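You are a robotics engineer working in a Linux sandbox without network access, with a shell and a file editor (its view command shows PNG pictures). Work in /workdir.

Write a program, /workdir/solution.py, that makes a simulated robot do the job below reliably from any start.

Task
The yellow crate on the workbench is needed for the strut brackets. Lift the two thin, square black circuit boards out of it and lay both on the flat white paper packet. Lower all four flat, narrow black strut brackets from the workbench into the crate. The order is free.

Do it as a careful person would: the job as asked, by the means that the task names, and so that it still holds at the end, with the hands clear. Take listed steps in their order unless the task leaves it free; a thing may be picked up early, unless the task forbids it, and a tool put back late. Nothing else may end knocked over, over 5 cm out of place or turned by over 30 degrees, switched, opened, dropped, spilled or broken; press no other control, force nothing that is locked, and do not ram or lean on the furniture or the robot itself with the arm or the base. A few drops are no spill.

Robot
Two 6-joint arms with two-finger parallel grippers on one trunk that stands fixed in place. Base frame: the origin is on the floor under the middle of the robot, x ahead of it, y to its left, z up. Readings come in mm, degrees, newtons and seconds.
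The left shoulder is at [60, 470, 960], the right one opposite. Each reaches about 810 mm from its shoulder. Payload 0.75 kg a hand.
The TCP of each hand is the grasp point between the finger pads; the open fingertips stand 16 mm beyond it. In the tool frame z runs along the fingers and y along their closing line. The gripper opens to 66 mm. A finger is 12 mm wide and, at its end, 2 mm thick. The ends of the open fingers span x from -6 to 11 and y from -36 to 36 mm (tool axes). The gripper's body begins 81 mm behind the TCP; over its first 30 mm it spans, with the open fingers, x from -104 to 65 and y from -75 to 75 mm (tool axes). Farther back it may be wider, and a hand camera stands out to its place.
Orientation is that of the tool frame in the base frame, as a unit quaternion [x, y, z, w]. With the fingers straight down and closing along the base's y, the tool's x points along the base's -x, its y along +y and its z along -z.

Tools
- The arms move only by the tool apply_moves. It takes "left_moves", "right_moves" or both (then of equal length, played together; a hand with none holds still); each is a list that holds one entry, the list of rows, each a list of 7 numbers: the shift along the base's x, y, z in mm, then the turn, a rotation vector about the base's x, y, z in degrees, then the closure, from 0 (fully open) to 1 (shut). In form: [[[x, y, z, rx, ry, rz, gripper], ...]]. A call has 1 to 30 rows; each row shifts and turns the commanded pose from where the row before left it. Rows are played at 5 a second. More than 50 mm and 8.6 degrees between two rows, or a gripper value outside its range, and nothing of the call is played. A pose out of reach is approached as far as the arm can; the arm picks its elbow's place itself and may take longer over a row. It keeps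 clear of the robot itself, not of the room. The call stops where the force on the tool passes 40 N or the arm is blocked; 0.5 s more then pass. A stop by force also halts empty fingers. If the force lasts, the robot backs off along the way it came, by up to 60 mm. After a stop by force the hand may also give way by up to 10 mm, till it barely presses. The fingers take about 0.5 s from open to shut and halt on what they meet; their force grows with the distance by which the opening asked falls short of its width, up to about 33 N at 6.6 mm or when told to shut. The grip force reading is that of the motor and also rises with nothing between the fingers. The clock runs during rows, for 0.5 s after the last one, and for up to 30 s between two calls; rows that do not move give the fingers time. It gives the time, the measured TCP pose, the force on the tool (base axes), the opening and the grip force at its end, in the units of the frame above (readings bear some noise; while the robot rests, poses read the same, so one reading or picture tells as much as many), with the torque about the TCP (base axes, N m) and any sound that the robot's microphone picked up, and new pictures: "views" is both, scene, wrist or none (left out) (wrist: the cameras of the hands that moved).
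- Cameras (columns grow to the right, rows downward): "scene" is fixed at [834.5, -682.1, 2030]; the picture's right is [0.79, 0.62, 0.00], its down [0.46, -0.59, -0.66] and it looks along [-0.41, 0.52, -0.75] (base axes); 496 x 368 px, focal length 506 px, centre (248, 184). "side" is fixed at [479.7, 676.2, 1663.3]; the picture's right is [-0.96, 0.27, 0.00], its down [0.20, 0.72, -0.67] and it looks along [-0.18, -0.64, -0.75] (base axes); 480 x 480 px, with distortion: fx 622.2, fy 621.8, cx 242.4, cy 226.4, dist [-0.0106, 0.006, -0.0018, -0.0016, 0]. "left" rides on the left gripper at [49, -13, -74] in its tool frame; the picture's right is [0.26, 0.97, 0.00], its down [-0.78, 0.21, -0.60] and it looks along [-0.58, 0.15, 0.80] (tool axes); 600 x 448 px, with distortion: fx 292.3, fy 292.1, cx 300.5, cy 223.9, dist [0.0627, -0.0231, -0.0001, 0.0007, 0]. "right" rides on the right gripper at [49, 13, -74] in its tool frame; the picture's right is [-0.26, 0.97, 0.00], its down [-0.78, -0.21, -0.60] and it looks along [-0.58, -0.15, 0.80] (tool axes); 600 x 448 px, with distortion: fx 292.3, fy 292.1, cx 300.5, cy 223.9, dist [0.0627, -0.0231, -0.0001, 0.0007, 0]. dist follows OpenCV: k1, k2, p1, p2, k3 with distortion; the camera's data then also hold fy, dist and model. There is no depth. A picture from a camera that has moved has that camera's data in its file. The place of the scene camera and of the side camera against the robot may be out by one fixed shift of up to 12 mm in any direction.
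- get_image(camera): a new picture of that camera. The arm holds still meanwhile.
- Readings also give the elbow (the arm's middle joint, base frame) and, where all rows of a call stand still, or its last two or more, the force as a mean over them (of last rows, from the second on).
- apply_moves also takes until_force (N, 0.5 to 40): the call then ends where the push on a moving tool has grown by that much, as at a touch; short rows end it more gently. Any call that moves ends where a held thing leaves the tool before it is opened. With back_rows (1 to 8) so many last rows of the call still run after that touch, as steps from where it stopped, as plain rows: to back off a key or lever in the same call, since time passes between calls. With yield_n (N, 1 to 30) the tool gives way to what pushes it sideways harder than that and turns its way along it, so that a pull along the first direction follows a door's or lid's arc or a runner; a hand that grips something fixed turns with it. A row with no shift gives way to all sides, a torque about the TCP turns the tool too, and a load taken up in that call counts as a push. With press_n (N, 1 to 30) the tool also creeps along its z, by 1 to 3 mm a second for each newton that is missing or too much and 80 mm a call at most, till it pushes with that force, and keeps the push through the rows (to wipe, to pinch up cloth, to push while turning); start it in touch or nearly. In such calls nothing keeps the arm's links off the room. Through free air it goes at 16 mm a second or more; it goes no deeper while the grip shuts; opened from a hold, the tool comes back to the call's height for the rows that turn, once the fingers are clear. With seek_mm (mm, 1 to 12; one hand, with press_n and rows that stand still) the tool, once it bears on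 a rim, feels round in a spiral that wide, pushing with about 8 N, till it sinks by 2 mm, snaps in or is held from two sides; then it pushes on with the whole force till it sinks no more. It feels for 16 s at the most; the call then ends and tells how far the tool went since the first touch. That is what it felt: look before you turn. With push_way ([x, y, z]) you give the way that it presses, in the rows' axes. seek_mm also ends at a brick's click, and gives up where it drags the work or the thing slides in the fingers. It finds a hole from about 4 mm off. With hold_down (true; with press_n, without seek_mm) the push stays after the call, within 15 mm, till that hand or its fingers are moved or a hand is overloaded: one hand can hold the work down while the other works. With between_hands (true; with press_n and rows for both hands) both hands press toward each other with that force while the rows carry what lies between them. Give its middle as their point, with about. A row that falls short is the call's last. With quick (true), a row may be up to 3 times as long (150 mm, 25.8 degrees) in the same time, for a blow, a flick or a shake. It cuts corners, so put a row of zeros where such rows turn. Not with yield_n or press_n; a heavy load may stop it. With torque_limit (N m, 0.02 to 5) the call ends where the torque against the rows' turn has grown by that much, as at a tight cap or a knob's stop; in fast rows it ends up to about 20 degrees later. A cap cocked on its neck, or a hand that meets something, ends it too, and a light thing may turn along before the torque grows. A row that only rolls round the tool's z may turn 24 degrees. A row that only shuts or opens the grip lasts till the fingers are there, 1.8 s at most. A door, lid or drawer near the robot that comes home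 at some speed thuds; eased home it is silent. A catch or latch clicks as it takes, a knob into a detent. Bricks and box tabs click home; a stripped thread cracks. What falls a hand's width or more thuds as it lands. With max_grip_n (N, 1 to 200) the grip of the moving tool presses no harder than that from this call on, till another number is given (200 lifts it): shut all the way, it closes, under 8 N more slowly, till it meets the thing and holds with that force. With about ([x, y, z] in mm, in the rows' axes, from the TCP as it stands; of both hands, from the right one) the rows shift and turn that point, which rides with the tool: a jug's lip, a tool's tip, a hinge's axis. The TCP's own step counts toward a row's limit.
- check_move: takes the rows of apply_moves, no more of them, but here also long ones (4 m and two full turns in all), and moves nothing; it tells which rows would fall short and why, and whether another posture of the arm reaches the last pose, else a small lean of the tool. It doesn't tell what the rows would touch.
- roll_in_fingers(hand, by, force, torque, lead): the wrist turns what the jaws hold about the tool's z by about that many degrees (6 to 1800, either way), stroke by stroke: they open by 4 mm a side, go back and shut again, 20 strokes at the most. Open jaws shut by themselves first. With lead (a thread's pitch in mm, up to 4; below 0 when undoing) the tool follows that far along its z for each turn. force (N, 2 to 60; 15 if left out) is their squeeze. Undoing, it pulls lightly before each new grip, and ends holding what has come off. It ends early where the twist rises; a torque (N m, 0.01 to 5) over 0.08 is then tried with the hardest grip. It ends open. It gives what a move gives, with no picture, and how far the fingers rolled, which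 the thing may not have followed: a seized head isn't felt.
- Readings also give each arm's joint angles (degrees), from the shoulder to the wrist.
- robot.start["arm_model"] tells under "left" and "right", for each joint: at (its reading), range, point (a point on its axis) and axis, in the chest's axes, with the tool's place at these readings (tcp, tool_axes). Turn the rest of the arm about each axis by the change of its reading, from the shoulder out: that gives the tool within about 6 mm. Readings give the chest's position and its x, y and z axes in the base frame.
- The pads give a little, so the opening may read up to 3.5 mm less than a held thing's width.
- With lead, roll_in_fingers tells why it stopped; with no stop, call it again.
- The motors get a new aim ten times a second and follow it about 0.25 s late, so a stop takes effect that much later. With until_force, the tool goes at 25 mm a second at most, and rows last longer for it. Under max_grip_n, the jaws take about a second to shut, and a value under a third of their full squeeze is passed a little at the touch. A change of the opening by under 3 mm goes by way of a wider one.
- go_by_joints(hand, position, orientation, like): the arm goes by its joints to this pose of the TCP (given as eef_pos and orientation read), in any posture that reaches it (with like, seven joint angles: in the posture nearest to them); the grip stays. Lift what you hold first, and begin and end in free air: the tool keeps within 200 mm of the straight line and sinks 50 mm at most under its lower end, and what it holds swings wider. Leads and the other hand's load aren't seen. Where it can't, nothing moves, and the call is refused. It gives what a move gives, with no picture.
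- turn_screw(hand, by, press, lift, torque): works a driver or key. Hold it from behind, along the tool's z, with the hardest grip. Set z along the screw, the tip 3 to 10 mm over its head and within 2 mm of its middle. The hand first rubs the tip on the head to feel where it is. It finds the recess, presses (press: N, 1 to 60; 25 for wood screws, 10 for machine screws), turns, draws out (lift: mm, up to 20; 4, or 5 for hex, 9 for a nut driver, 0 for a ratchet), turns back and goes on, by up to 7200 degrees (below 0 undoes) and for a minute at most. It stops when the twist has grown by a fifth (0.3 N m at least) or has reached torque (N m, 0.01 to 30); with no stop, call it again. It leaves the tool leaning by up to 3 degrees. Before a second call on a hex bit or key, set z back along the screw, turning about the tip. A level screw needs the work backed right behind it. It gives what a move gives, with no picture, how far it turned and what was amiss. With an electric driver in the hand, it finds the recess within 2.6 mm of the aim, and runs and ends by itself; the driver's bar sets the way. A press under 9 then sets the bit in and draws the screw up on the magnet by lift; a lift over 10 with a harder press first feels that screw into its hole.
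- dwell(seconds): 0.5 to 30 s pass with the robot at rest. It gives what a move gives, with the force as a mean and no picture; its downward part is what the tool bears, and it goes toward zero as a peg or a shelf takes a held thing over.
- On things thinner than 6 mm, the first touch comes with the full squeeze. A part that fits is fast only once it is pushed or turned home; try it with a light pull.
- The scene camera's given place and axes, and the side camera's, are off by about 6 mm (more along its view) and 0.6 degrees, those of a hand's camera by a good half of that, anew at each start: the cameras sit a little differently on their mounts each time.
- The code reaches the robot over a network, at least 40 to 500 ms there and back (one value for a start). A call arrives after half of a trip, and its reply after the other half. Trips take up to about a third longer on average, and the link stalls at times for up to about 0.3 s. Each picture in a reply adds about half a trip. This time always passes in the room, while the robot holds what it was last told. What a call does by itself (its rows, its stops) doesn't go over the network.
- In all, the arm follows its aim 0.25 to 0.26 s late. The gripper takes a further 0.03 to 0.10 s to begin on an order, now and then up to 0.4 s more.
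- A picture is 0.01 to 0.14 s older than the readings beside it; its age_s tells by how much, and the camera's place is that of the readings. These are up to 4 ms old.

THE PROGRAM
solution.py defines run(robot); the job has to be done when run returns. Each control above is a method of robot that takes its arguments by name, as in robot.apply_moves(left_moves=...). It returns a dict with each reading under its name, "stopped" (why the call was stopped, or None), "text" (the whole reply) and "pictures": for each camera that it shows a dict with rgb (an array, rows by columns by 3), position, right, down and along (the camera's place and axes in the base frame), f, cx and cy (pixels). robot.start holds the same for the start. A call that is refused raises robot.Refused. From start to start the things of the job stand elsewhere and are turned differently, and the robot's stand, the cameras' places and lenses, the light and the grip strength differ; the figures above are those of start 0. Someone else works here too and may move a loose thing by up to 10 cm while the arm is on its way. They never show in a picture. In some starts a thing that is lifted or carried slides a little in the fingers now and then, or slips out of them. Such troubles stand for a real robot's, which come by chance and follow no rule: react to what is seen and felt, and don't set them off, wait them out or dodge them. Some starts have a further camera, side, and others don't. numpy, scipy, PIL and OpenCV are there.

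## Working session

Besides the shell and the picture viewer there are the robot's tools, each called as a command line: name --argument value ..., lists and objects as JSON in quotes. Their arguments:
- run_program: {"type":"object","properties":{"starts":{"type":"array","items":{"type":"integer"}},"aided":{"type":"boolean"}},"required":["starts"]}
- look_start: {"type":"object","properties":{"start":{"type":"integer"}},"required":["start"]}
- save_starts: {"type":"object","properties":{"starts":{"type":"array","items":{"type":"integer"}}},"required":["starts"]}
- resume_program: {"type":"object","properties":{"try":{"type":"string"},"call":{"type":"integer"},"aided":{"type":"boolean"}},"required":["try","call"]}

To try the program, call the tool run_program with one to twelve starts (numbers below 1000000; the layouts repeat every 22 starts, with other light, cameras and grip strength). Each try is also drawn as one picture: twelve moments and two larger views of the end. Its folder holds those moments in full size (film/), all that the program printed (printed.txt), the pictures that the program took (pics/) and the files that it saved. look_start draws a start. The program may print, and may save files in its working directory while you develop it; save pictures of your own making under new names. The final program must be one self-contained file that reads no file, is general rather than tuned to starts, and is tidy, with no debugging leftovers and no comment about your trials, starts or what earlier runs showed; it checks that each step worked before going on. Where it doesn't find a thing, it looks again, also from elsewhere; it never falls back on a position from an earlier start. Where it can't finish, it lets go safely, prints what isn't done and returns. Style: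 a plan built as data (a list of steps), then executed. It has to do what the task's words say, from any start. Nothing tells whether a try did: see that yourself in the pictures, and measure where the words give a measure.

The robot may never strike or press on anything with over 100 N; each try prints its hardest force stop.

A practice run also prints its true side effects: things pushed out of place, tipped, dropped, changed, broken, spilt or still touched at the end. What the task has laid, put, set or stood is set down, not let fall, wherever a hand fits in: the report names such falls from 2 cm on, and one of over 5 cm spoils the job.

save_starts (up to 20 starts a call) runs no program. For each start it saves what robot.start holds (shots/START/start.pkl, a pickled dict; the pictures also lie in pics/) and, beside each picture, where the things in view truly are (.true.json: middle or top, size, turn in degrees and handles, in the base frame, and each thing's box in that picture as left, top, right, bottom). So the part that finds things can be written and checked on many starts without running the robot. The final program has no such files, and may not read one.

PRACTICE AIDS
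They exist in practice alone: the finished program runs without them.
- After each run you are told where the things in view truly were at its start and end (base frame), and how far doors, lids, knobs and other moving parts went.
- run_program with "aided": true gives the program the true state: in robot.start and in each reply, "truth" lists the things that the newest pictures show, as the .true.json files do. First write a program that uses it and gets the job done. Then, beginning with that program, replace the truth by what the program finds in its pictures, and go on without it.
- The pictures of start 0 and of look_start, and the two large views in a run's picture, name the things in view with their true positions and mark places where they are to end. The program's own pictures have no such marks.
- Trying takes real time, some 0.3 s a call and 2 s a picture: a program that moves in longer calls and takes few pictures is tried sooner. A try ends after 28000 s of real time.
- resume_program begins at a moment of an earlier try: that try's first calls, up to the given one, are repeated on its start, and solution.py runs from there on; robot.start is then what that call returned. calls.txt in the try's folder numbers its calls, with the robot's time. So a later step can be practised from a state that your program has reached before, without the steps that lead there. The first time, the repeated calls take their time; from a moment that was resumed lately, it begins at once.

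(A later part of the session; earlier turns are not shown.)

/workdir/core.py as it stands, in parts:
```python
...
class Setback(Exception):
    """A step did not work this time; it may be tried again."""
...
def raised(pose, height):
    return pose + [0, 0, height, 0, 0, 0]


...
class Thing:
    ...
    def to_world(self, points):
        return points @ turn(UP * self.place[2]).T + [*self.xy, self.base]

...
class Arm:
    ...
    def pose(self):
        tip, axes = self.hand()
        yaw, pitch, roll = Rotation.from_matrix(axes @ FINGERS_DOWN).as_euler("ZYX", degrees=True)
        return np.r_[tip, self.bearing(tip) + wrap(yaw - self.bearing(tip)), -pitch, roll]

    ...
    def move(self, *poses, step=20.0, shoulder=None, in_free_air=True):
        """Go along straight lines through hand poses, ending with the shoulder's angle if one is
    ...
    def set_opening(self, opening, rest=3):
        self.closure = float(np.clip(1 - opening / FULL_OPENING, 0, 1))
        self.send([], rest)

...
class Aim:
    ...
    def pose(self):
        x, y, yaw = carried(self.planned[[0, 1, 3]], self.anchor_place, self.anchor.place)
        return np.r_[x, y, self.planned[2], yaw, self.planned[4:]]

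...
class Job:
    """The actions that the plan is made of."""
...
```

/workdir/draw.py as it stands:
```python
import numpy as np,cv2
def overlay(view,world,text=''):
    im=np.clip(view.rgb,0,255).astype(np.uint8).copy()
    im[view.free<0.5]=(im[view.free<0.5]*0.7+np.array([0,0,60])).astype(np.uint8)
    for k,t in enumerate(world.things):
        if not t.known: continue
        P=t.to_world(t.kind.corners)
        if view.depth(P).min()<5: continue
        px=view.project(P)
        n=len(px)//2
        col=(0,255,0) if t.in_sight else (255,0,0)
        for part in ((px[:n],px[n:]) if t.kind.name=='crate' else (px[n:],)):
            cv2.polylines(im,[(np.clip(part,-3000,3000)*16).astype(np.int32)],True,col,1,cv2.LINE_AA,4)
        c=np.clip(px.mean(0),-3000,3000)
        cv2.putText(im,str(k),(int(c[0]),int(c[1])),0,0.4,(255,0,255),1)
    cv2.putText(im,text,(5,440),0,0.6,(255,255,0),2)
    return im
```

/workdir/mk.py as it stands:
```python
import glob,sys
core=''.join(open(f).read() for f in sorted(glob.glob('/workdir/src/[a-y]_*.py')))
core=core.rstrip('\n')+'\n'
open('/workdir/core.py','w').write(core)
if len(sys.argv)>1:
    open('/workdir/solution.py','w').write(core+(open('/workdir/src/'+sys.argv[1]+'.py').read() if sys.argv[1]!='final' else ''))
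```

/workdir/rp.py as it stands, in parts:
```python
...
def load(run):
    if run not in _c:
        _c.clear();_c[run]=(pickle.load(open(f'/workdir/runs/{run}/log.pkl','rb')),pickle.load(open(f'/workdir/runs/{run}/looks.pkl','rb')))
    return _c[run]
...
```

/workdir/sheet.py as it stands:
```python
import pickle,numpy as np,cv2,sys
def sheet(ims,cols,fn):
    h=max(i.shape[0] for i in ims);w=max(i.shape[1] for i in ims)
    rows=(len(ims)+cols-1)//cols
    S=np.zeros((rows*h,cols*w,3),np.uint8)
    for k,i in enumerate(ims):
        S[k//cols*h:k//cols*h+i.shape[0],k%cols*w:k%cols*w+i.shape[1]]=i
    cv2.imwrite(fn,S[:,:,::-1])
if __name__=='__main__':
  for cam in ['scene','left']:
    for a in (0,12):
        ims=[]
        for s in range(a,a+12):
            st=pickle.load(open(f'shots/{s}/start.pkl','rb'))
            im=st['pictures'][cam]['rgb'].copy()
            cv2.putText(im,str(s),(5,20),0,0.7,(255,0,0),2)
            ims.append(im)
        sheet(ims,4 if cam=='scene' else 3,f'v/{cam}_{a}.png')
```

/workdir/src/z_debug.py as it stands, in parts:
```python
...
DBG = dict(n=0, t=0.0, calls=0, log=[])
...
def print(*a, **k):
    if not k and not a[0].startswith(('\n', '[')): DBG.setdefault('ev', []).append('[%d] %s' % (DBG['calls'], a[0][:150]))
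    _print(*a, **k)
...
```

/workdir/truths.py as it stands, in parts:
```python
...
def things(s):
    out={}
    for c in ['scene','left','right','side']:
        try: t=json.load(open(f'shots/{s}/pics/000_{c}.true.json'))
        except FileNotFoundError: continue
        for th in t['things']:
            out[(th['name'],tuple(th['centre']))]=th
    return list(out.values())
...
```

```bash
cd /workdir && cat src/e_job.py
```

```text
# --------------------------------------------------------------------------------------- job

LOOK_HEIGHT, HOVER = 42.0, 13.0      # heights over an aim at which the hand halts on its way down


class Job:
    """The actions that the plan is made of."""

    def __init__(self, robot):
        self.robot, self.world = robot, World()
        self.arms = [Arm(robot, side, self.world) for side in ("left", "right")]
        self.arm, self.planner = self.arms[0], Planner(self.arms[0])
        self.chosen = self.surveyed = self.reviewed = False
        self.crate_home = None       # where the crate stood, while it is slid away from there

    # ---- getting about

    def rise(self, ignore=None):
        arm = self.arm
        if arm.pose[2] < TRAVEL_Z - 12:
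            arm.move(*self.planner.way_up(arm.pose, arm.opening, ignore)[1:], step=15)

    def travel(self, pose):
        self.rise()
        self.arm.move(pose, step=30)

    def descend(self, aim, height):
        arm = self.arm
        way = self.planner.way_up(aim.pose, aim.opening, None if arm.load else aim.anchor)
        arm.move(*[pose for pose in way[::-1] if aim.pose[2] + height < pose[2] < arm.pose[2] + 7],
                 step=10)

    def approach(self, things, aims_at):
        """Bring the hand to just over the best aim at some things, checking by eye on the way."""
        arm, crate = self.arm, self.world.crate
        for attempt in range(5):
            thing = self.find(things)[0]
            if attempt or arm.load or thing.lies_on(crate, -5):
                self.look_at(crate.xy if thing.lies_on(crate, -5) else thing.xy, 135)
            self.find([crate])
            aim = min((aim for thing in self.find(things) for aim in aims_at(thing)), key=lambda aim: aim.cost)
            if aim.cost > FEASIBLE:
                raise Setback(f"the hand has no room at the {aim.anchor.kind.name}")
            self.travel(self.planner.way_up(aim.pose, aim.opening, None if arm.load else aim.anchor)[-1])
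            if not arm.load:
                arm.set_opening(aim.opening)
            arm.look()
            if aim.stale:
                continue
            self.descend(aim, LOOK_HEIGHT - 1)
            arm.look()
            if aim.stale:
                continue
            self.descend(aim, HOVER + 7)
            arm.settle(aim.pose, HOVER)
            if not arm.load:
                arm.look()
                aim.anchor.known = aim.anchor.in_sight
                if aim.stale:
                    continue
                arm.settle(aim.pose, HOVER)
            return aim
        raise Setback(f"the {things[0].kind.name} keeps turning up elsewhere")

    # ---- finding things

    def scan_room(self):
        """Find roughly, with the fixed cameras, the things whose places are not known."""
        world = self.world
        for camera in ("side", "scene"):
            if camera in self.robot.start["pictures"]:
                view = View(self.robot.get_image(camera=camera)["pictures"][camera])
                for arm in self.arms:
                    arm.blank_out_in(view)
                world.discover(view, CRATE, np.array([450.0, 0.0]), 600)
                for kind in KINDS[1:] if world.crate.known else ():
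                    world.discover(view, kind, world.crate.xy, 420 if kind is PACKET else 320,
                                   self.arm.load and self.arm.load.thing)

    def look_at(self, xy, height, swing=0.0, past_load=False):
        self.travel(self.planner.lookout(xy, height, swing, past_load))
        if not self.arm.load and self.arm.opening < FULL_OPENING - 3:
            self.arm.set_opening(FULL_OPENING)
        return self.arm.look()

    def find(self, things):
        """Those of some things whose places are known; if none is, look round until one is."""
        world = self.world
        last = things[0].xy
        near = [(last, 140, 0), (world.crate.xy, 130, 0), (world.crate.xy, 130, -45),
                (world.crate.xy, 130, 45), (last, 200, -30), (last, 200, 30)]
        around = [(last + 120 * heading(angle), 180, 0) for angle in range(0, 360, 60)]
        for lookout in [*near, None, *around]:
            if any(thing.known for thing in things):
                break
            if lookout:
                self.look_at(*lookout, past_load=bool(self.arm.load))
            else:
                self.travel(self.arm.rest_pose)
                self.scan_room()
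        found = [thing for thing in things if thing.known]
        if not found:
            raise Setback(f"no {things[0].kind.name} is to be seen")
        return found

    def choose_arm(self):
        """See where the work is, take the arm nearer to it, and move the other one away."""
        world = self.world
        self.scan_room()
        if not (world.crate.known and world.packet.known):
            for arm in self.arms:
                arm.move(arm.rest_pose, step=30)
            self.scan_room()
        if not world.crate.known:
            raise Setback("the crate is not to be seen")
        places = np.array([thing.xy for thing in world.things if thing.known])
        nearer, farther = sorted(self.arms, key=lambda arm: np.linalg.norm(
            places - arm.shoulder[:2], axis=1).max())
        if np.linalg.norm(farther.pose[:2] - farther.rest_pose[:2]) > 50:
            farther.move(farther.rest_pose, step=30)
        self.arm, self.planner, self.chosen = nearer, Planner(nearer), True

    def survey(self):
        """Look the work over with the hand camera, which also shows the arm's own error."""
        world = self.world
        crate = world.crate.xy
        beside = world.packet.xy if world.packet.known else crate + [150, 0]
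        for thing in world.things:
            if not thing.known:
                world.mean[thing.slot][:2] = crate if thing.kind is BOARD else (crate + beside) / 2
            thing.known = False
        brackets = np.mean([bracket.xy for bracket in world.all(BRACKET)], axis=0)
        self.look_at(brackets, 170, -20)
        self.look_at(brackets, 110, 25)
        self.look_at(beside, 130, 0)
        self.look_at(crate, 140, -25)
        self.find([world.crate])
        self.find([world.packet])
        if not self.arm.eye_checked:
            raise Setback("the hand camera has not seen its fingertips clearly")
        self.surveyed = True

    # ---- handling

    def pick(self, parts):
        arm = self.arm
        aim = self.approach(parts, self.planner.grasps)
        part = aim.anchor
        if arm.touch_down(aim.pose) > 5:
            raise Setback(f"a finger came down on something beside the {part.kind.name}")
        arm.set_opening(0, rest=4)
        if not arm.holds(part.kind):
            arm.set_opening(aim.opening)
            raise Setback(f"the fingers missed the {part.kind.name}")
        arm.take(part)
        self.reviewed = False
        self.rise()

    def set_down(self, target, aims_at):
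        arm = self.arm
        aim = self.approach([target], aims_at)
        part = arm.load.thing
        arm.touch_down(aim.pose)
        arm.ease()
        self.world.put(part, arm.load_place())
        arm.load, part.fallen = None, False
        arm.set_opening(aim.opening)
        self.rise(part)
        arm.look()

    def waiting(self, kind, target):
        return [part for part in self.world.all(kind) if part.fallen or not part.lies_on(target, -5)]

    def transfer(self, kind, target):
        """Bring one more part of a kind to its target."""
        if not self.arm.load:
            self.find([target])
            self.pick(self.waiting(kind, target))
        self.set_down(target, self.planner.set_downs)

    def lay_aside(self):
        self.set_down(self.world.crate, self.planner.put_backs)

    def slide_crate(self, shift):
        """Take the crate by the rim of a wall and slide it over the bench."""
        arm, crate = self.arm, self.world.crate
        self.look_at(crate.xy, 135)
        aim = min(self.planner.wall_grips(self.find([crate])[0]), key=lambda aim: aim.cost)
        self.travel(raised(aim.pose, 42))
        arm.set_opening(aim.opening)
        arm.look()
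        if aim.stale or aim.cost > FEASIBLE:
            raise Setback("the crate's wall is not where the hand can take it")
        arm.move(raised(aim.pose, 22), aim.pose, step=6)
        arm.set_opening(0, rest=4)
        try:
            arm.move(arm.pose + [*shift, 0, 0, 0, 0], step=5, in_free_air=False)
            self.world.put(crate, crate.place + [*shift, 0])
        finally:
            arm.set_opening(aim.opening)
        self.rise(crate)
        self.look_at(crate.xy, 135)
        self.find([crate])

    def fetch_crate(self):
        if self.crate_home is None:
            self.crate_home = self.world.crate.xy
        self.slide_crate(self.planner.helpful_slide())

    def return_crate(self):
        crate = self.find([self.world.crate])[0]
        if np.linalg.norm(self.crate_home - crate.xy) > 10:
            self.slide_crate(self.crate_home - crate.xy)
        if np.linalg.norm(self.crate_home - crate.xy) < 12:
            self.crate_home = None

    def review(self):
        """Look at the bench, the packet and the crate once more for parts that are astray."""
        world = self.world
        for xy, height in (((world.packet.xy + world.crate.xy) / 2, 190), (world.packet.xy, 120)):
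            view = self.look_at(xy, height)
        self.find([world.packet])
        for board in world.all(BOARD):
            board.known = board.in_sight
        view = self.look_at(world.crate.xy, 170)
        self.find([world.crate])
        unseen = [bracket for bracket in world.all(BRACKET) if not bracket.in_sight]
        if unseen:
            for place in world.candidates(view, unseen[0], world.crate.xy, 220):
                if world.crate.margin(place) < -15 and unseen:
                    world.put(unseen.pop(), place)
        self.reviewed = True

    def recover(self):
        """After a setback: note a part that has left the fingers, and get the hand clear."""
        arm = self.arm
        if arm.load:
            arm.send([], rest=3)
            part = arm.load.thing
            if not arm.holds(part.kind):
                self.world.mean[part.slot], part.fallen = arm.load_place(), True
                arm.load = None
        self.rise()

    def withdraw(self):
        self.travel(self.arm.rest_pose)


@dataclass
class Step:
    name: str
    action: Callable
    is_done: Callable
    attempts: int = 3
    vital: bool = False      # nothing after it can be done without it


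def make_plan(job):
    world = job.world

    def left(kind, target):
        return len(job.waiting(kind, target))

    def transfers(kind, target, words):
        steps = [Step(words.format(number), lambda: job.transfer(kind, target),
                      lambda number=number: left(kind, target) <= kind.count - number, 7)
                 for number in range(1, kind.count + 1)]
        return [*steps, Step(f"let go of the {kind.name}", job.lay_aside,
                             lambda: not (job.arm.load and job.arm.load.thing.kind is kind))]

    def crate_is_handy():
        return (job.arm.load or not left(BOARD, world.packet) + left(BRACKET, world.crate)
                or np.linalg.norm(job.planner.helpful_slide()) < 12)

    return [
        Step("find the work and choose an arm", job.choose_arm, lambda: job.chosen, vital=True),
        Step("look the work over", job.survey, lambda: job.surveyed, vital=True),
        Step("slide the crate within easy reach", job.fetch_crate, crate_is_handy),
        *transfers(BOARD, world.packet, "lay board {} on the packet"),
        *transfers(BRACKET, world.crate, "lower bracket {} into the crate"),
        Step("slide the crate back to its place", job.return_crate, lambda: job.crate_home is None),
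        Step("check the result", job.review, lambda: job.reviewed, 4),
        Step("withdraw the hand", job.withdraw, lambda: job.arm.pose[2] > job.arm.rest_pose[2] - 25),
    ]


def next_step(plan):
    """The first step that is not done and may still be tried."""
    for step in plan:
        if not step.is_done() and (step.attempts or step.vital):
            return step if step.attempts else None
    return None


def run(robot):
    job = Job(robot)
    plan = make_plan(job)
    while step := next_step(plan):
        step.attempts -= 1
        for action in (step.action, job.recover):
            try:
                action()
                break
            except (Setback, robot.Refused, np.linalg.LinAlgError) as setback:
                print(f"{step.name}: {setback}")
    undone = [step.name for step in plan if not step.is_done()]
    print("Not done: " + "; ".join(undone) if undone else "The job is done.")
```

```bash
cd /workdir && python3 mk.py final && cat cr.py cb.py sl.py ld.py; ls runs | tail -30; ls runs/014_start21
```

```text
import pickle,sys,cv2,numpy as np
from sheet import sheet
ims=pickle.load(open(f'runs/{sys.argv[1]}/ims.pkl','rb'));out=[]
ref=cv2.cvtColor(ims[1][1],cv2.COLOR_RGB2GRAY).astype(np.float32)
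def shift(g,box):
    x0,y0,x1,y1=box;r=cv2.matchTemplate(cv2.resize(g[y0-8:y1+8,x0-8:x1+8],None,fx=8,fy=8,interpolation=cv2.INTER_CUBIC),cv2.resize(ref[y0:y1,x0:x1],None,fx=8,fy=8,interpolation=cv2.INTER_CUBIC),cv2.TM_CCOEFF_NORMED)
    _,m,_,p=cv2.minMaxLoc(r);return '%.2f,%.2f(%.2f)'%(p[0]/8-8,p[1]/8-8,m)
for t,im in ims:
    g=cv2.cvtColor(im,cv2.COLOR_RGB2GRAY).astype(np.float32)
    print(t,shift(g,(232,130,280,165)),shift(g,(285,115,335,150)),shift(g,(270,185,340,215)))
    c=np.clip((im/255)**0.6*255,0,255).astype(np.uint8)[40:270,170:450].copy();cv2.putText(c,str(t),(5,20),0,0.7,(255,255,0),2);out.append(cv2.resize(c,None,fx=1.5,fy=1.5))
sheet([out[int(k)] for k in sys.argv[2:]],3,'v/s.png')
import pickle,sys,cv2,numpy as np
from sheet import sheet
ims=pickle.load(open(f'runs/{sys.argv[1]}/ims.pkl','rb'));out=[]
for t,im in ims:
    m=(cv2.GaussianBlur(im,(0,0),0.7)[...,0]<110)
    top=[np.argmax(m[20:200,c])+20 for c in (270,280,290)]
    print(t,top,end=' | ')
    c=np.clip((im/255)**0.6*255,0,255).astype(np.uint8)[40:270,220:380].copy();cv2.putText(c,str(t),(5,20),0,0.6,(255,255,0),2);out.append(c)
sheet(out,9,'v/s.png')
from rp import *
import sys
def shifts(run):
    L,K=load(run);out=[];prev=None
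    for n in range(1,len(K)+1):
        k=K[n-1]
        if not k['load']: prev=None;continue
        v,w,a=look(run,n);g=v.rgb[...,1]
        if prev is None or prev[2]!=k['load'][0] or not np.allclose(prev[3],k['load'][1]):
            out.append('|'+a.load.thing.kind.name[:2])
            m=np.zeros(g.shape,np.uint8);cv2.fillConvexPoly(m,v.silhouette(a.load.corners@a.hand()[1].T+a.hand()[0]),1)
            if a.load.thing.kind is BOARD: m=cv2.erode(m,np.ones((21,21),np.uint8))
            prev=(g,m,k['load'][0],k['load'][1])
            if a.load.thing.kind is BRACKET: prev=(cv2.GaussianBlur(v.dark,(0,0),1),cv2.dilate(m,np.ones((5,5),np.uint8)),*prev[2:])
            continue
        if a.load.thing.kind is BRACKET: g=cv2.GaussianBlur(v.dark,(0,0),1)
        x,y,W,H=cv2.boundingRect(prev[1]);P=14
        if y<P: H-=P-y;y=P
        t=prev[0][y:y+H,x:x+W];r=cv2.matchTemplate(g[y-P:y+H+P,x-P:x+W+P],t,cv2.TM_CCOEFF_NORMED,mask=prev[1][y:y+H,x:x+W].astype(np.float32))
        r=cv2.resize(np.nan_to_num(r),None,fx=10,fy=10,interpolation=cv2.INTER_CUBIC);_,q,_,p=cv2.minMaxLoc(r)
        out.append('%.1f,%.1f%s'%((p[0]+.5)/10-.5-P,(p[1]+.5)/10-.5-P,'' if q>0.6 else '?'))
    return ' '.join(out).replace('-0.0','0').replace('0.0','0')
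for run in sys.argv[1:]: print(run,shifts(run))
from rp import *
from sheet import sheet
import sys
def crop(run,n):
    v,w,a=look(run,n);im=np.clip((v.rgb/255)**0.6*255,0,255).astype(np.uint8)[40:270,170:450]
    im=cv2.resize(im,None,fx=1.5,fy=1.5,interpolation=cv2.INTER_CUBIC)
    for p in (a.load.corners@a.hand()[1].T+a.hand()[0]): cv2.circle(im,tuple(((v.project(p)-[170,40])*1.5).round().astype(int).tolist()),2,(255,0,0),-1)
    cv2.putText(im,run[4:]+' '+str(n),(5,20),0,0.7,(255,255,0),2);return im
if __name__=='__main__':
    run=sys.argv[1];sheet([crop(run,int(n)) for n in sys.argv[2:]],3,'v/s.png')
004_start4
005_start2
006_start2
007_start2
008_start2
009_start0
009_start1
009_start11
009_start15
009_start3
009_start5
010_start10
010_start11
010_start12
010_start21
010_start6
010_start7
010_start8
010_start9
011_start21
012_start21
013_start21
014_start21
014_start23
014_start24
014_start25
014_start26
014_start27
014_start28
014_start29
calls.txt
film
film.png
ims.pkl
pics
printed.txt
solution.py
```

```bash
cd /workdir && cat > shu.py <<'E'
import pickle,sys,cv2,numpy as np,glob
for run in sorted(glob.glob('runs/014_*')):
    ims=pickle.load(open(run+'/ims.pkl','rb'))
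    s=''
    for t,o,im in ims:
        g=cv2.GaussianBlur(im.astype(np.float32),(0,0),0.7)[...,1]
        col=g[20:200,268:292].mean(axis=1)
        bright=np.median(col[:15]);dark=np.percentile(col,15)
        th=(bright+dark)/2
        k=np.argmax(col<th)
        pos=20+k-1+(col[k-1]-th)/(col[k-1]-col[k]) if k else 0
        s+=(' | ' if 'up' in t else ' ')+'%.1f'%pos
    print(run[5:],s, sorted(set(round(o) for t,o,im in ims)))
E
python3 shu.py
```

```text
014_start21  | 77.9 78.0 78.0 77.8 62.4 62.3 62.2 | 98.3 98.6 98.6 98.5 98.4 82.7 82.7 | 80.0 70.8 70.7 64.9 64.9 64.9 64.7 [12, 13]
014_start23  | 89.2 68.2 68.2 68.1 68.0 67.9 67.9 | 54.3 54.6 46.8 41.2 33.9 33.6 33.5 | 88.7 89.1 89.0 81.7 79.3 79.3 79.2 [11, 12, 13]
014_start24  | 95.1 95.2 95.1 95.0 95.0 94.9 94.9 | 108.2 108.4 108.1 108.2 108.2 107.9 108.0 | 99.7 99.5 99.5 99.4 99.2 99.3 99.2 [13]
014_start25  | 116.1 115.9 115.8 115.7 115.7 115.8 115.6 | 124.2 123.9 123.8 123.8 123.7 123.7 123.6 | 109.2 108.8 108.7 108.7 108.6 108.5 108.5 [13, 14]
014_start26  | 92.2 92.2 92.1 92.1 92.1 92.0 91.9 | 103.6 103.7 103.6 103.6 103.5 103.4 103.3 | 89.0 89.1 89.0 89.0 88.9 88.9 88.8 [13, 14]
014_start27  | 106.1 106.1 106.1 106.0 105.9 105.9 105.8 | 121.3 121.2 120.9 121.0 120.9 120.8 120.7 | 106.9 106.7 106.7 106.7 106.6 106.5 106.5 [13]
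014_start28  | 90.5 90.6 90.6 90.6 90.5 90.4 90.4 | 110.2 110.0 110.0 109.8 109.7 109.8 109.6 | 100.3 100.3 100.3 100.3 100.2 100.1 100.1 [13, 14]
014_start29  | 93.0 93.0 93.0 93.0 92.8 92.8 92.6 | 108.7 108.5 108.4 108.3 108.3 108.2 108.1 | 87.5 87.5 87.5 87.2 87.3 87.2 87.1 [13, 14]
```

```bash
cd /workdir && cat > shv.py <<'E'
import pickle,sys,cv2,numpy as np
from sheet import sheet
out=[]
for run,idx in (('014_start21',(3,4,11,12,14,15,17)),('014_start23',(0,1,8,9,10,11,16,17,18))):
    ims=pickle.load(open(f'runs/{run}/ims.pkl','rb'))
    for i in idx:
        t,o,im=ims[i]
        c=np.clip((im/255)**0.5*255,0,255).astype(np.uint8)[20:290,220:400].copy();c=cv2.resize(c,None,fx=1.5,fy=1.5,interpolation=cv2.INTER_CUBIC);cv2.putText(c,run[-2:]+' '+t+' %.1f'%o,(5,20),0,0.6,(255,0,0),2);out.append(c)
sheet(out,6,'v/s.png')
E
python3 shv.py
```

```text
(no output)
```

View /workdir/v/s.png

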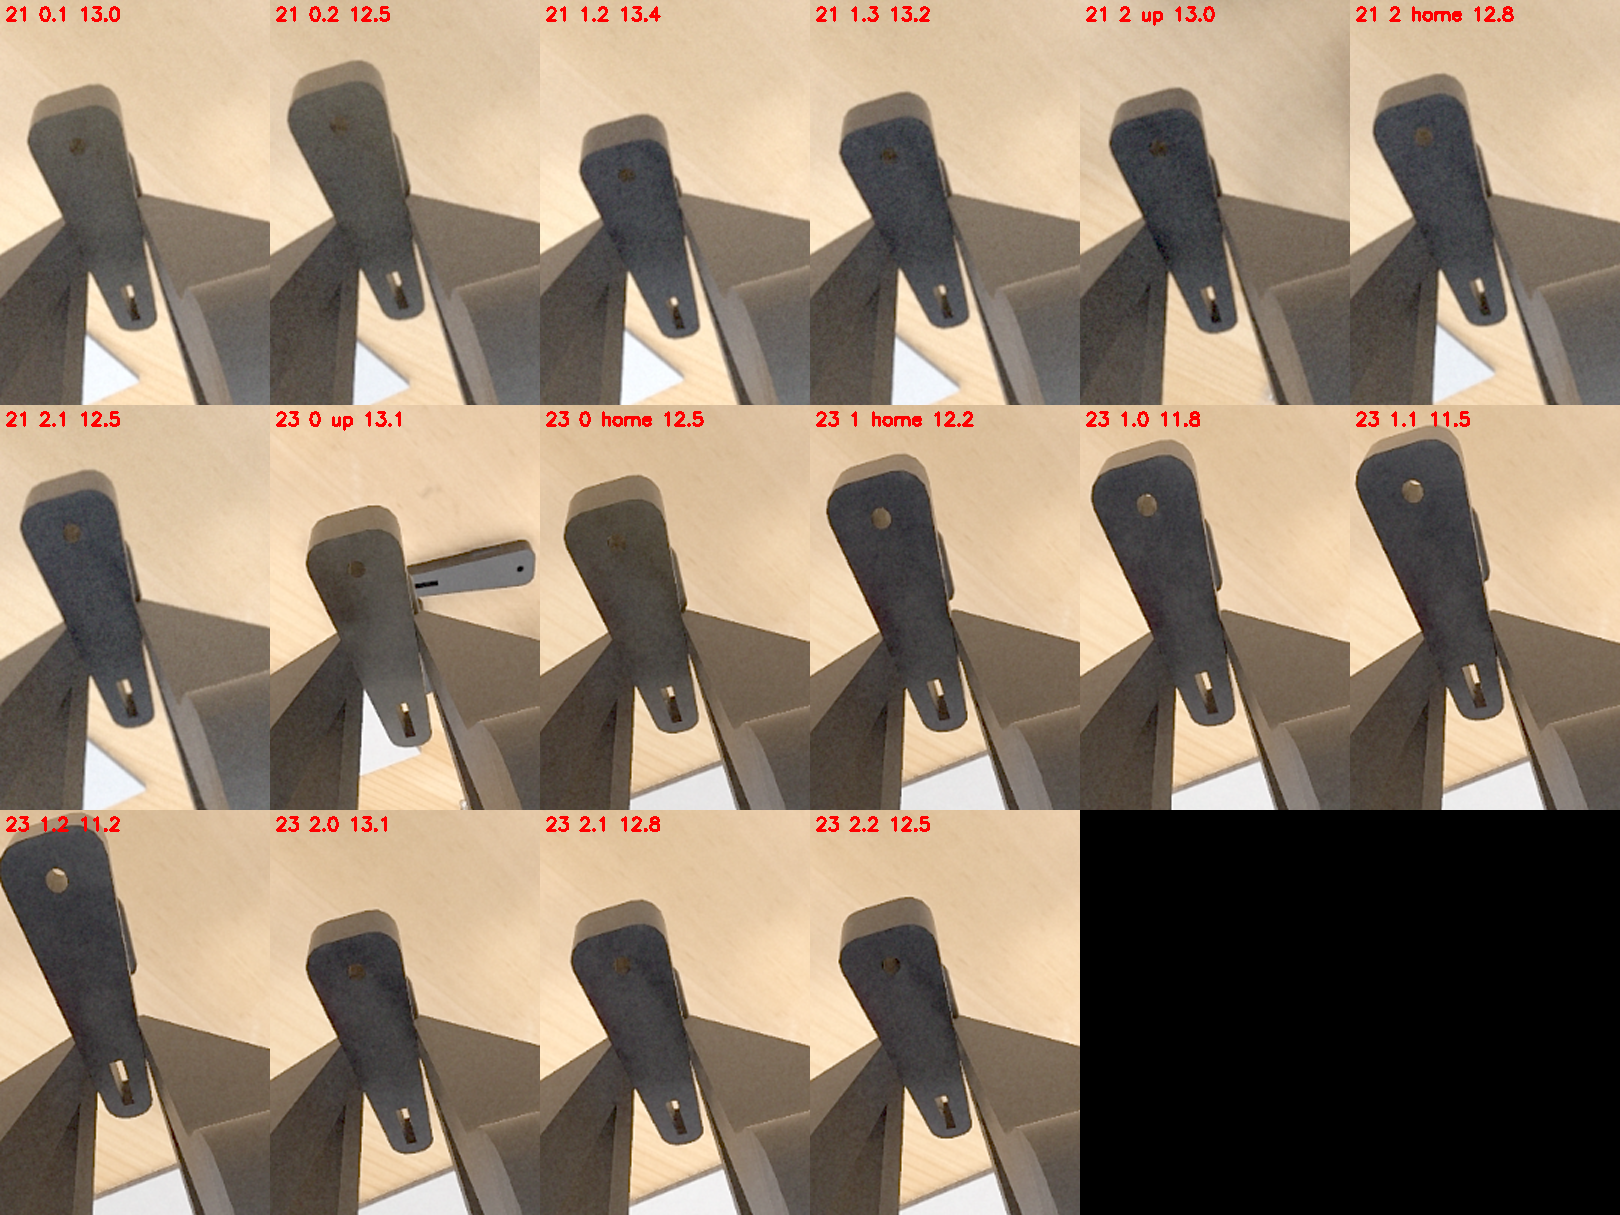

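```bash
cd /workdir && grep -n -v '^$' runs/010_start21/printed.txt | grep -v ' move ' | sed -n 18,75p | cut -c1-190; cat truths.py; ls shots | wc -l; ls shots/0
```

```text
22:[10 22s] look 4 [ 384  -93 1042   22    4    0] sksskkss br0.87/0.82 br0.73/1.00
24:[12 26s] look 5 [ 413 -101 1037   46    5    0] skssssss cr0.93/0.67 bo0.92/1.00 bo0.89/1.00 br0.83/0.76 br0.85/0.93 br0.88/0.96 br0.78/0.39
26:[14 31s]   opening 49.0 49.1 0.1
27:[15 31s] look 6 [461 -77 993   0  15   5] skkssssk cr0.96/0.35 bo0.90/1.00 br0.79/0.43 br0.78/0.35 br0.86/0.97
29:[17 35s] look 7 [463 -75 946   0   9   1] kksskkkk bo0.88/0.34 bo0.87/1.00
32:[20 39s] look 8 [468 -73 918   0   8   0] kksskkkk bo0.88/0.35 bo0.90/0.96
33:[20 39s]  aim board 3 [468.4 -72.4 905.5   0.    8.7  -0.1] cost 2.9
36:[22 42s]   touch 0.2 off [-0.5 -0.3  0.2  0.4  0.5  0.7] F [13.7, 16.0, 14.7]
37:[23 44s]   opening 0.0 38.7 32.9
40:[26 50s] look 9 [ 579 -305 1040   18   13    0] kkk-kkkk 
42:[28 53s] look 10 [ 607 -283  994   -7   17    4] ksk-kkkk pa0.89/0.25
44:[30 56s] look 11 [ 611 -280  948   -7   14    2] ksk-kkkk pa0.60/0.26
48:[33 61s]  aim packet 1 [ 610.8 -280.9  905.8   -7.2   10.8    0.6] cost 0.2
51:[35 64s]   touch -0.1 off [ 1.   0.2 -0.1  0.4 -0.   0. ] F [21.7, 8.9, 12.5]
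52:[37 67s]   opening 45.7 45.8 0.1
54:[39 70s] look 12 [ 611 -280  991   -6   19    5] kskskkkk pa0.91/0.52 bo0.75/0.82
55:[39 70s] PLACED 443,-72,0 641,-288,-14 418,-72,0 612,-280,-6 523,-236,-126 524,-192,-125 480,-205,-219 471,-259,-124
57:[41 75s]   opening 66.0 65.8 0.1
58:[42 75s] look 13 [ 411 -103 1039   46    5    0] skskssss cr0.84/0.68 bo0.90/1.00 br0.81/0.84 br0.83/0.93 br0.88/0.96 br0.79/0.44
60:[44 80s]   opening 49.0 48.8 0.1
61:[45 80s] look 14 [413 -73 997   1   7   3] skskkkkk cr0.88/0.45 bo0.84/1.00
63:[47 84s] look 15 [416 -71 948   1   3   0] kkskkkkk bo0.84/1.00
67:[51 89s] look 16 [417 -73 918   1   3   0] kkskkkkk bo0.77/0.91
69:[52 91s]  aim board 2 [416.9 -72.2 905.1   1.    2.4  -0.3] cost 3.1
72:[54 94s]   touch 0.7 off [ 0.9  0.3  0.7 -0.1  0.5  0.5] F [12.1, 13.5, 14.5]
73:[55 96s]   opening 0.0 38.7 33.6
76:[58 102s] look 17 [ 580 -303 1033   17   12    1] ks-kkkkk pa0.84/0.16
77:[59 102s]   STOP stopped in row 5 (right hand): the held thing left the tool; the commanded pose is now the measured one None
78:lay board 2 on the packet: stopped in row 5 (right hand): the held thing left the tool; the commanded pose is now the measured one
80:[62 110s]   opening 66.0 66.0 0.0
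81:[63 110s]   discovered board 2 [ 651.8 -289.     0. ]
82:[63 110s] look 18 [ 579 -317 1064   16   15    0] kssskkkk pa0.82/0.76 bo0.60/1.00
84:[65 114s]   opening 49.0 49.1 0.1
85:[66 114s] look 19 [ 648 -289 1014    0   28    3] ksskkkkk pa0.77/0.36 bo0.80/0.47
87:[68 118s] look 20 [ 649 -290  955   -1   25    2] ksskkkkk pa0.88/0.43 bo0.78/0.79
94:[75 127s] look 21 [ 652 -289  921   -2   20    0] kssskkkk pa0.87/0.34 bo0.86/0.74 bo0.89/0.30
98:[78 131s]  aim board 2 [ 652.  -288.7  906.3   -1.3   19.5    0. ] cost 0.8
101:[80 135s]   touch 0.7 off [ 2.9  0.8  0.7 -0.1  1.1  0.4] F [24.2, 8.4, 9.5]
102:[81 136s]   opening 0.0 38.7 32.5
105:[84 141s] look 22 [ 584 -301 1045   17   13    1] ks-kkkkk pa0.81/0.17
107:[86 144s] look 23 [ 671 -296  997    3   31    3] ks-kkkkk pa0.93/0.18
109:[88 148s] look 24 [ 667 -296  949    3   26    1] ks-kkkkk pa0.75/0.22
112:[90 151s]  aim packet 1 [ 666.3 -296.2  907.3    2.9   21.4    0.6] cost 1.4
115:[92 154s]   touch 0.0 off [0.9 1.2 0.  0.1 1.  0.4] F [25.1, 10.2, 7.4]
116:[94 157s]   opening 45.7 45.8 0.0
118:[96 159s] look 25 [ 668 -294 1006    3   31    3] kskkkkkk pa0.67/0.24
119:[96 159s] PLACED 443,-70,0 643,-287,-14 664,-295,3 612,-279,-4 523,-235,-127 525,-192,-126 480,-205,-219 472,-258,-124
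121:[98 165s]   opening 28.0 27.7 0.1
122:[99 165s] look 26 [ 472 -258 1018   55    9    1] kkksssss bo0.88/0.46 br0.83/1.00 br0.87/0.92 br0.89/0.71 br0.91/0.84
124:[101 169s] look 27 [ 471 -258  940   55    7    1] kkkkksks br0.88/0.91 br0.91/1.00
127:[104 173s] look 28 [ 471 -259  914   55    7    1] kkkkksks br0.83/0.89 br0.87/0.97
128:[104 173s]  aim bracket 7 [ 471.6 -258.6  900.7   54.8    7.7    0.1] cost 0.1
131:[106 177s]   touch 0.1 off [-1.1  0.3  0.1  0.1  1.9 -1.1] F [11.4, 6.0, 7.9]
132:[107 179s]   opening 0.0 13.2 33.2
135:[110 184s] look 29 [ 417  -98 1028   46    5   -1] kkkksss- br0.83/0.71 br0.84/0.93 br0.87/0.97
137:[112 188s] look 30 [476 -81 995   2  18   3] skkksss- cr0.88/0.21 br0.82/0.86 br0.84/0.64 br0.84/0.99
139:[114 191s] look 31 [472 -88 949   2  13  -2] kkkkkk-- 
142:[116 195s]  aim crate 0 [472.7 -84.5 906.    1.5   9.7  -3.1] cost 0.4
import json,pickle,glob,numpy as np
def things(s):
    out={}
    for c in ['scene','left','right','side']:
        try: t=json.load(open(f'shots/{s}/pics/000_{c}.true.json'))
        except FileNotFoundError: continue
        for th in t['things']:
            out[(th['name'],tuple(th['centre']))]=th
    return list(out.values())
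if __name__=='__main__':
  for s in range(40):
    st=pickle.load(open(f'shots/{s}/start.pkl','rb'))
    print('==',s,list(st['pictures']),st['left_eef_pos'],st['right_eef_pos'],st['chest position'],st['pictures']['scene']['position'],st['pictures']['scene']['f'], st['pictures'].get('side',{}).get('position'))
    for th in sorted(things(s),key=lambda t:t['name']):
        if th['name'] in('lock nut','round pod lid'): continue
        print('   ',th['name'],th['centre'],th['size'],th['yaw'],th['tilt'],th['foot_top_z'])
40
pics
start.pkl
```

```bash
cd /workdir && python3 - <<'E'
import pickle
from truths import things
import numpy as np
for s in range(22):
    T=things(s)
    g=lambda n:[t for t in T if t['name']==n]
    c=g('yellow crate')[0];p=g('white packet')
    R=lambda v,y:np.array([[np.cos(np.radians(y)),np.sin(np.radians(y))],[-np.sin(np.radians(y)),np.cos(np.radians(y))]])@(np.array(v[:2])-c['centre'][:2])
    print(s,np.round(c['centre'][:2]),round(c['yaw']),'packet',[np.round(R(q['centre'],c['yaw'])) for q in p],'boards',[np.round(R(q['centre'],c['yaw'])).tolist() for q in g('square sensor board')],'br',[np.round(R(q['centre'],c['yaw'])).astype(int).tolist() for q in g('strut bracket')])
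print({t['name'] for s in range(22) for t in things(s)})
for s in range(24,30):
    st=pickle.load(open(f'shots/{s}/start.pkl','rb'));print(s,st['pictures']['scene']['position'])
E
```

```text
0 [289. 190.] -45 packet [array([119., 211.])] boards [[-0.0, -24.0], [0.0, 25.0]] br [[133, 38], [120, 83], [163, 81], [187, 30]]
1 [439. -70.] -90 packet [array([126., 188.])] boards [[-0.0, -25.0], [0.0, 26.0]] br [[133, 38], [120, 83], [164, 81], [187, 30]]
2 [389. -20.] -90 packet [array([136., 177.])] boards [[-0.0, -25.0], [0.0, 26.0]] br [[133, 38], [120, 83], [163, 81], [186, 30]]
3 [389. -20.] -90 packet [array([125., 199.])] boards [[-0.0, -25.0], [0.0, 26.0]] br [[133, 38], [120, 83], [163, 81], [186, 30]]
4 [389. -70.] -90 packet [array([132., 176.])] boards [[-0.0, -25.0], [0.0, 26.0]] br [[133, 38], [120, 83], [164, 81], [187, 30]]
5 [389. -20.] -90 packet [array([205., 174.])] boards [[-0.0, -25.0], [0.0, 26.0]] br [[133, 38], [120, 83], [163, 81], [186, 30]]
6 [389. -20.] -90 packet [array([114., 198.])] boards [[-0.0, -25.0], [0.0, 26.0]] br [[133, 38], [120, 83], [164, 81], [187, 30]]
7 [389. -20.] -90 packet [array([136., 191.])] boards [[-0.0, -25.0], [0.0, 26.0]] br [[133, 38], [120, 83], [163, 81], [186, 30]]
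8 [439.  30.] -90 packet [array([190., 196.])] boards [[-0.0, -25.0], [0.0, 26.0]] br [[133, 38], [120, 83], [163, 81], [186, 30]]
9 [389. -20.] -90 packet [array([208., 186.])] boards [[-0.0, -25.0], [0.0, 26.0]] br [[133, 38], [120, 83], [163, 81], [186, 30]]
10 [389. -20.] -90 packet [array([230., 180.])] boards [[-0.0, -25.0], [0.0, 26.0]] br [[133, 38], [120, 83], [163, 81], [186, 30]]
11 [389. -20.] -90 packet [array([118., 181.])] boards [[-0.0, -25.0], [0.0, 26.0]] br [[133, 38], [120, 83], [163, 81], [186, 30]]
12 [439. -20.] -90 packet [array([168., 188.])] boards [[-0.0, -25.0], [0.0, 26.0]] br [[133, 38], [120, 83], [164, 81], [187, 30]]
13 [389. -20.] -90 packet [array([225., 191.])] boards [[-0.0, -25.0], [0.0, 26.0]] br [[133, 38], [120, 83], [164, 81], [187, 30]]
14 [389. -20.] -90 packet [array([148., 197.])] boards [[-0.0, -25.0], [0.0, 26.0]] br [[133, 38], [120, 83], [163, 81], [186, 30]]
15 [339. -70.] -90 packet [array([177., 184.])] boards [[-0.0, -25.0], [0.0, 26.0]] br [[133, 38], [120, 83], [163, 81], [186, 30]]
16 [389. -70.] -90 packet [array([208., 194.])] boards [[-0.0, -25.0], [0.0, 26.0]] br [[133, 38], [120, 83], [163, 81], [186, 30]]
17 [389. -20.] -90 packet [array([128., 192.])] boards [[-0.0, -25.0], [0.0, 26.0]] br [[133, 38], [120, 83], [163, 81], [186, 30]]
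18 [389. -20.] -90 packet [array([119., 191.])] boards [[-0.0, -25.0], [0.0, 26.0]] br [[133, 38], [120, 83], [163, 81], [186, 30]]
19 [439. -20.] -90 packet [array([202., 162.])] boards [[-0.0, -25.0], [0.0, 26.0]] br [[133, 38], [120, 83], [163, 81], [186, 30]]
20 [389. -20.] -90 packet [array([109., 164.])] boards [[-0.0, -25.0], [0.0, 26.0]] br [[133, 38], [120, 83], [163, 81], [186, 30]]
21 [439. -70.] -90 packet [array([214., 200.])] boards [[-0.0, -25.0], [0.0, 26.0]] br [[133, 38], [120, 83], [164, 81], [187, 30]]
{'white packet', 'square sensor board', 'lock nut', 'yellow crate', 'nut bag', 'parachute pod', 'strut bracket', 'round pod lid'}
24 [ 952.3  456.8 1663.2]
25 [ 794.9 -526.3 1565.9]
26 [ 483.8 -701.3 2052.2]
27 [ 933.6 -384.8 1647.4]
28 [ 934.3 -290.5 1656.4]
29 [1025.4  208.3 1718.3]
```

```bash
cd /workdir && sed -i "s/print('\\\\n'\*2500)/print('\\\\n'*1500)/" src/z_debug.py && grep -n "1500" src/z_debug.py && cat src/z_debug.py > src/z_drop.py && cat >> src/z_drop.py <<'E'

_pick = Job.pick
def pick(self, parts):
    _pick(self, parts)
    arm, w = self.arm, self.world
    DBG['picks'] = DBG.get('picks', 0) + 1
    v = {952: 0, 795: 1, 484: 2, 934: 3}.get(int(round(self.robot.start['pictures']['scene']['position'][0])), 5)
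    if v == 3 and self.robot.start['pictures']['scene']['position'][1] > -300: v = 4
    if DBG['picks'] != 1: return
    bench = w.crate.to_world(np.array([40., 130, 0]))[:2]
    far = w.packet.to_world(np.array([0., 0, 0]))[:2]
    xy, z = [(bench, 1000), (arm.pose[:2], 975), (far, 945), (far, 1005), (bench, 938), (w.crate.to_world(np.array([68., 0, 0]))[:2], 990)][v]
    p = arm.pose; p[:2] = xy; p[2] = max(z, 995); p[4] = 12
    if v != 1: arm.move(p); p[2] = z; arm.move(p)
    else: arm.move(raised(arm.pose, z - arm.pose[2]))
    print('variant %d dropping at %s' % (v, arm.pose))
    arm.set_opening(43); arm.set_opening(0)
    raise Setback('test drop')
Job.pick = pick
_mp = make_plan
def make_plan(job): return [s for s in _mp(job) if 'bracket' not in s.name and 'check' not in s.name]
E
python3 mk.py z_drop
```

```text
70:    print('\n'*1500)
```

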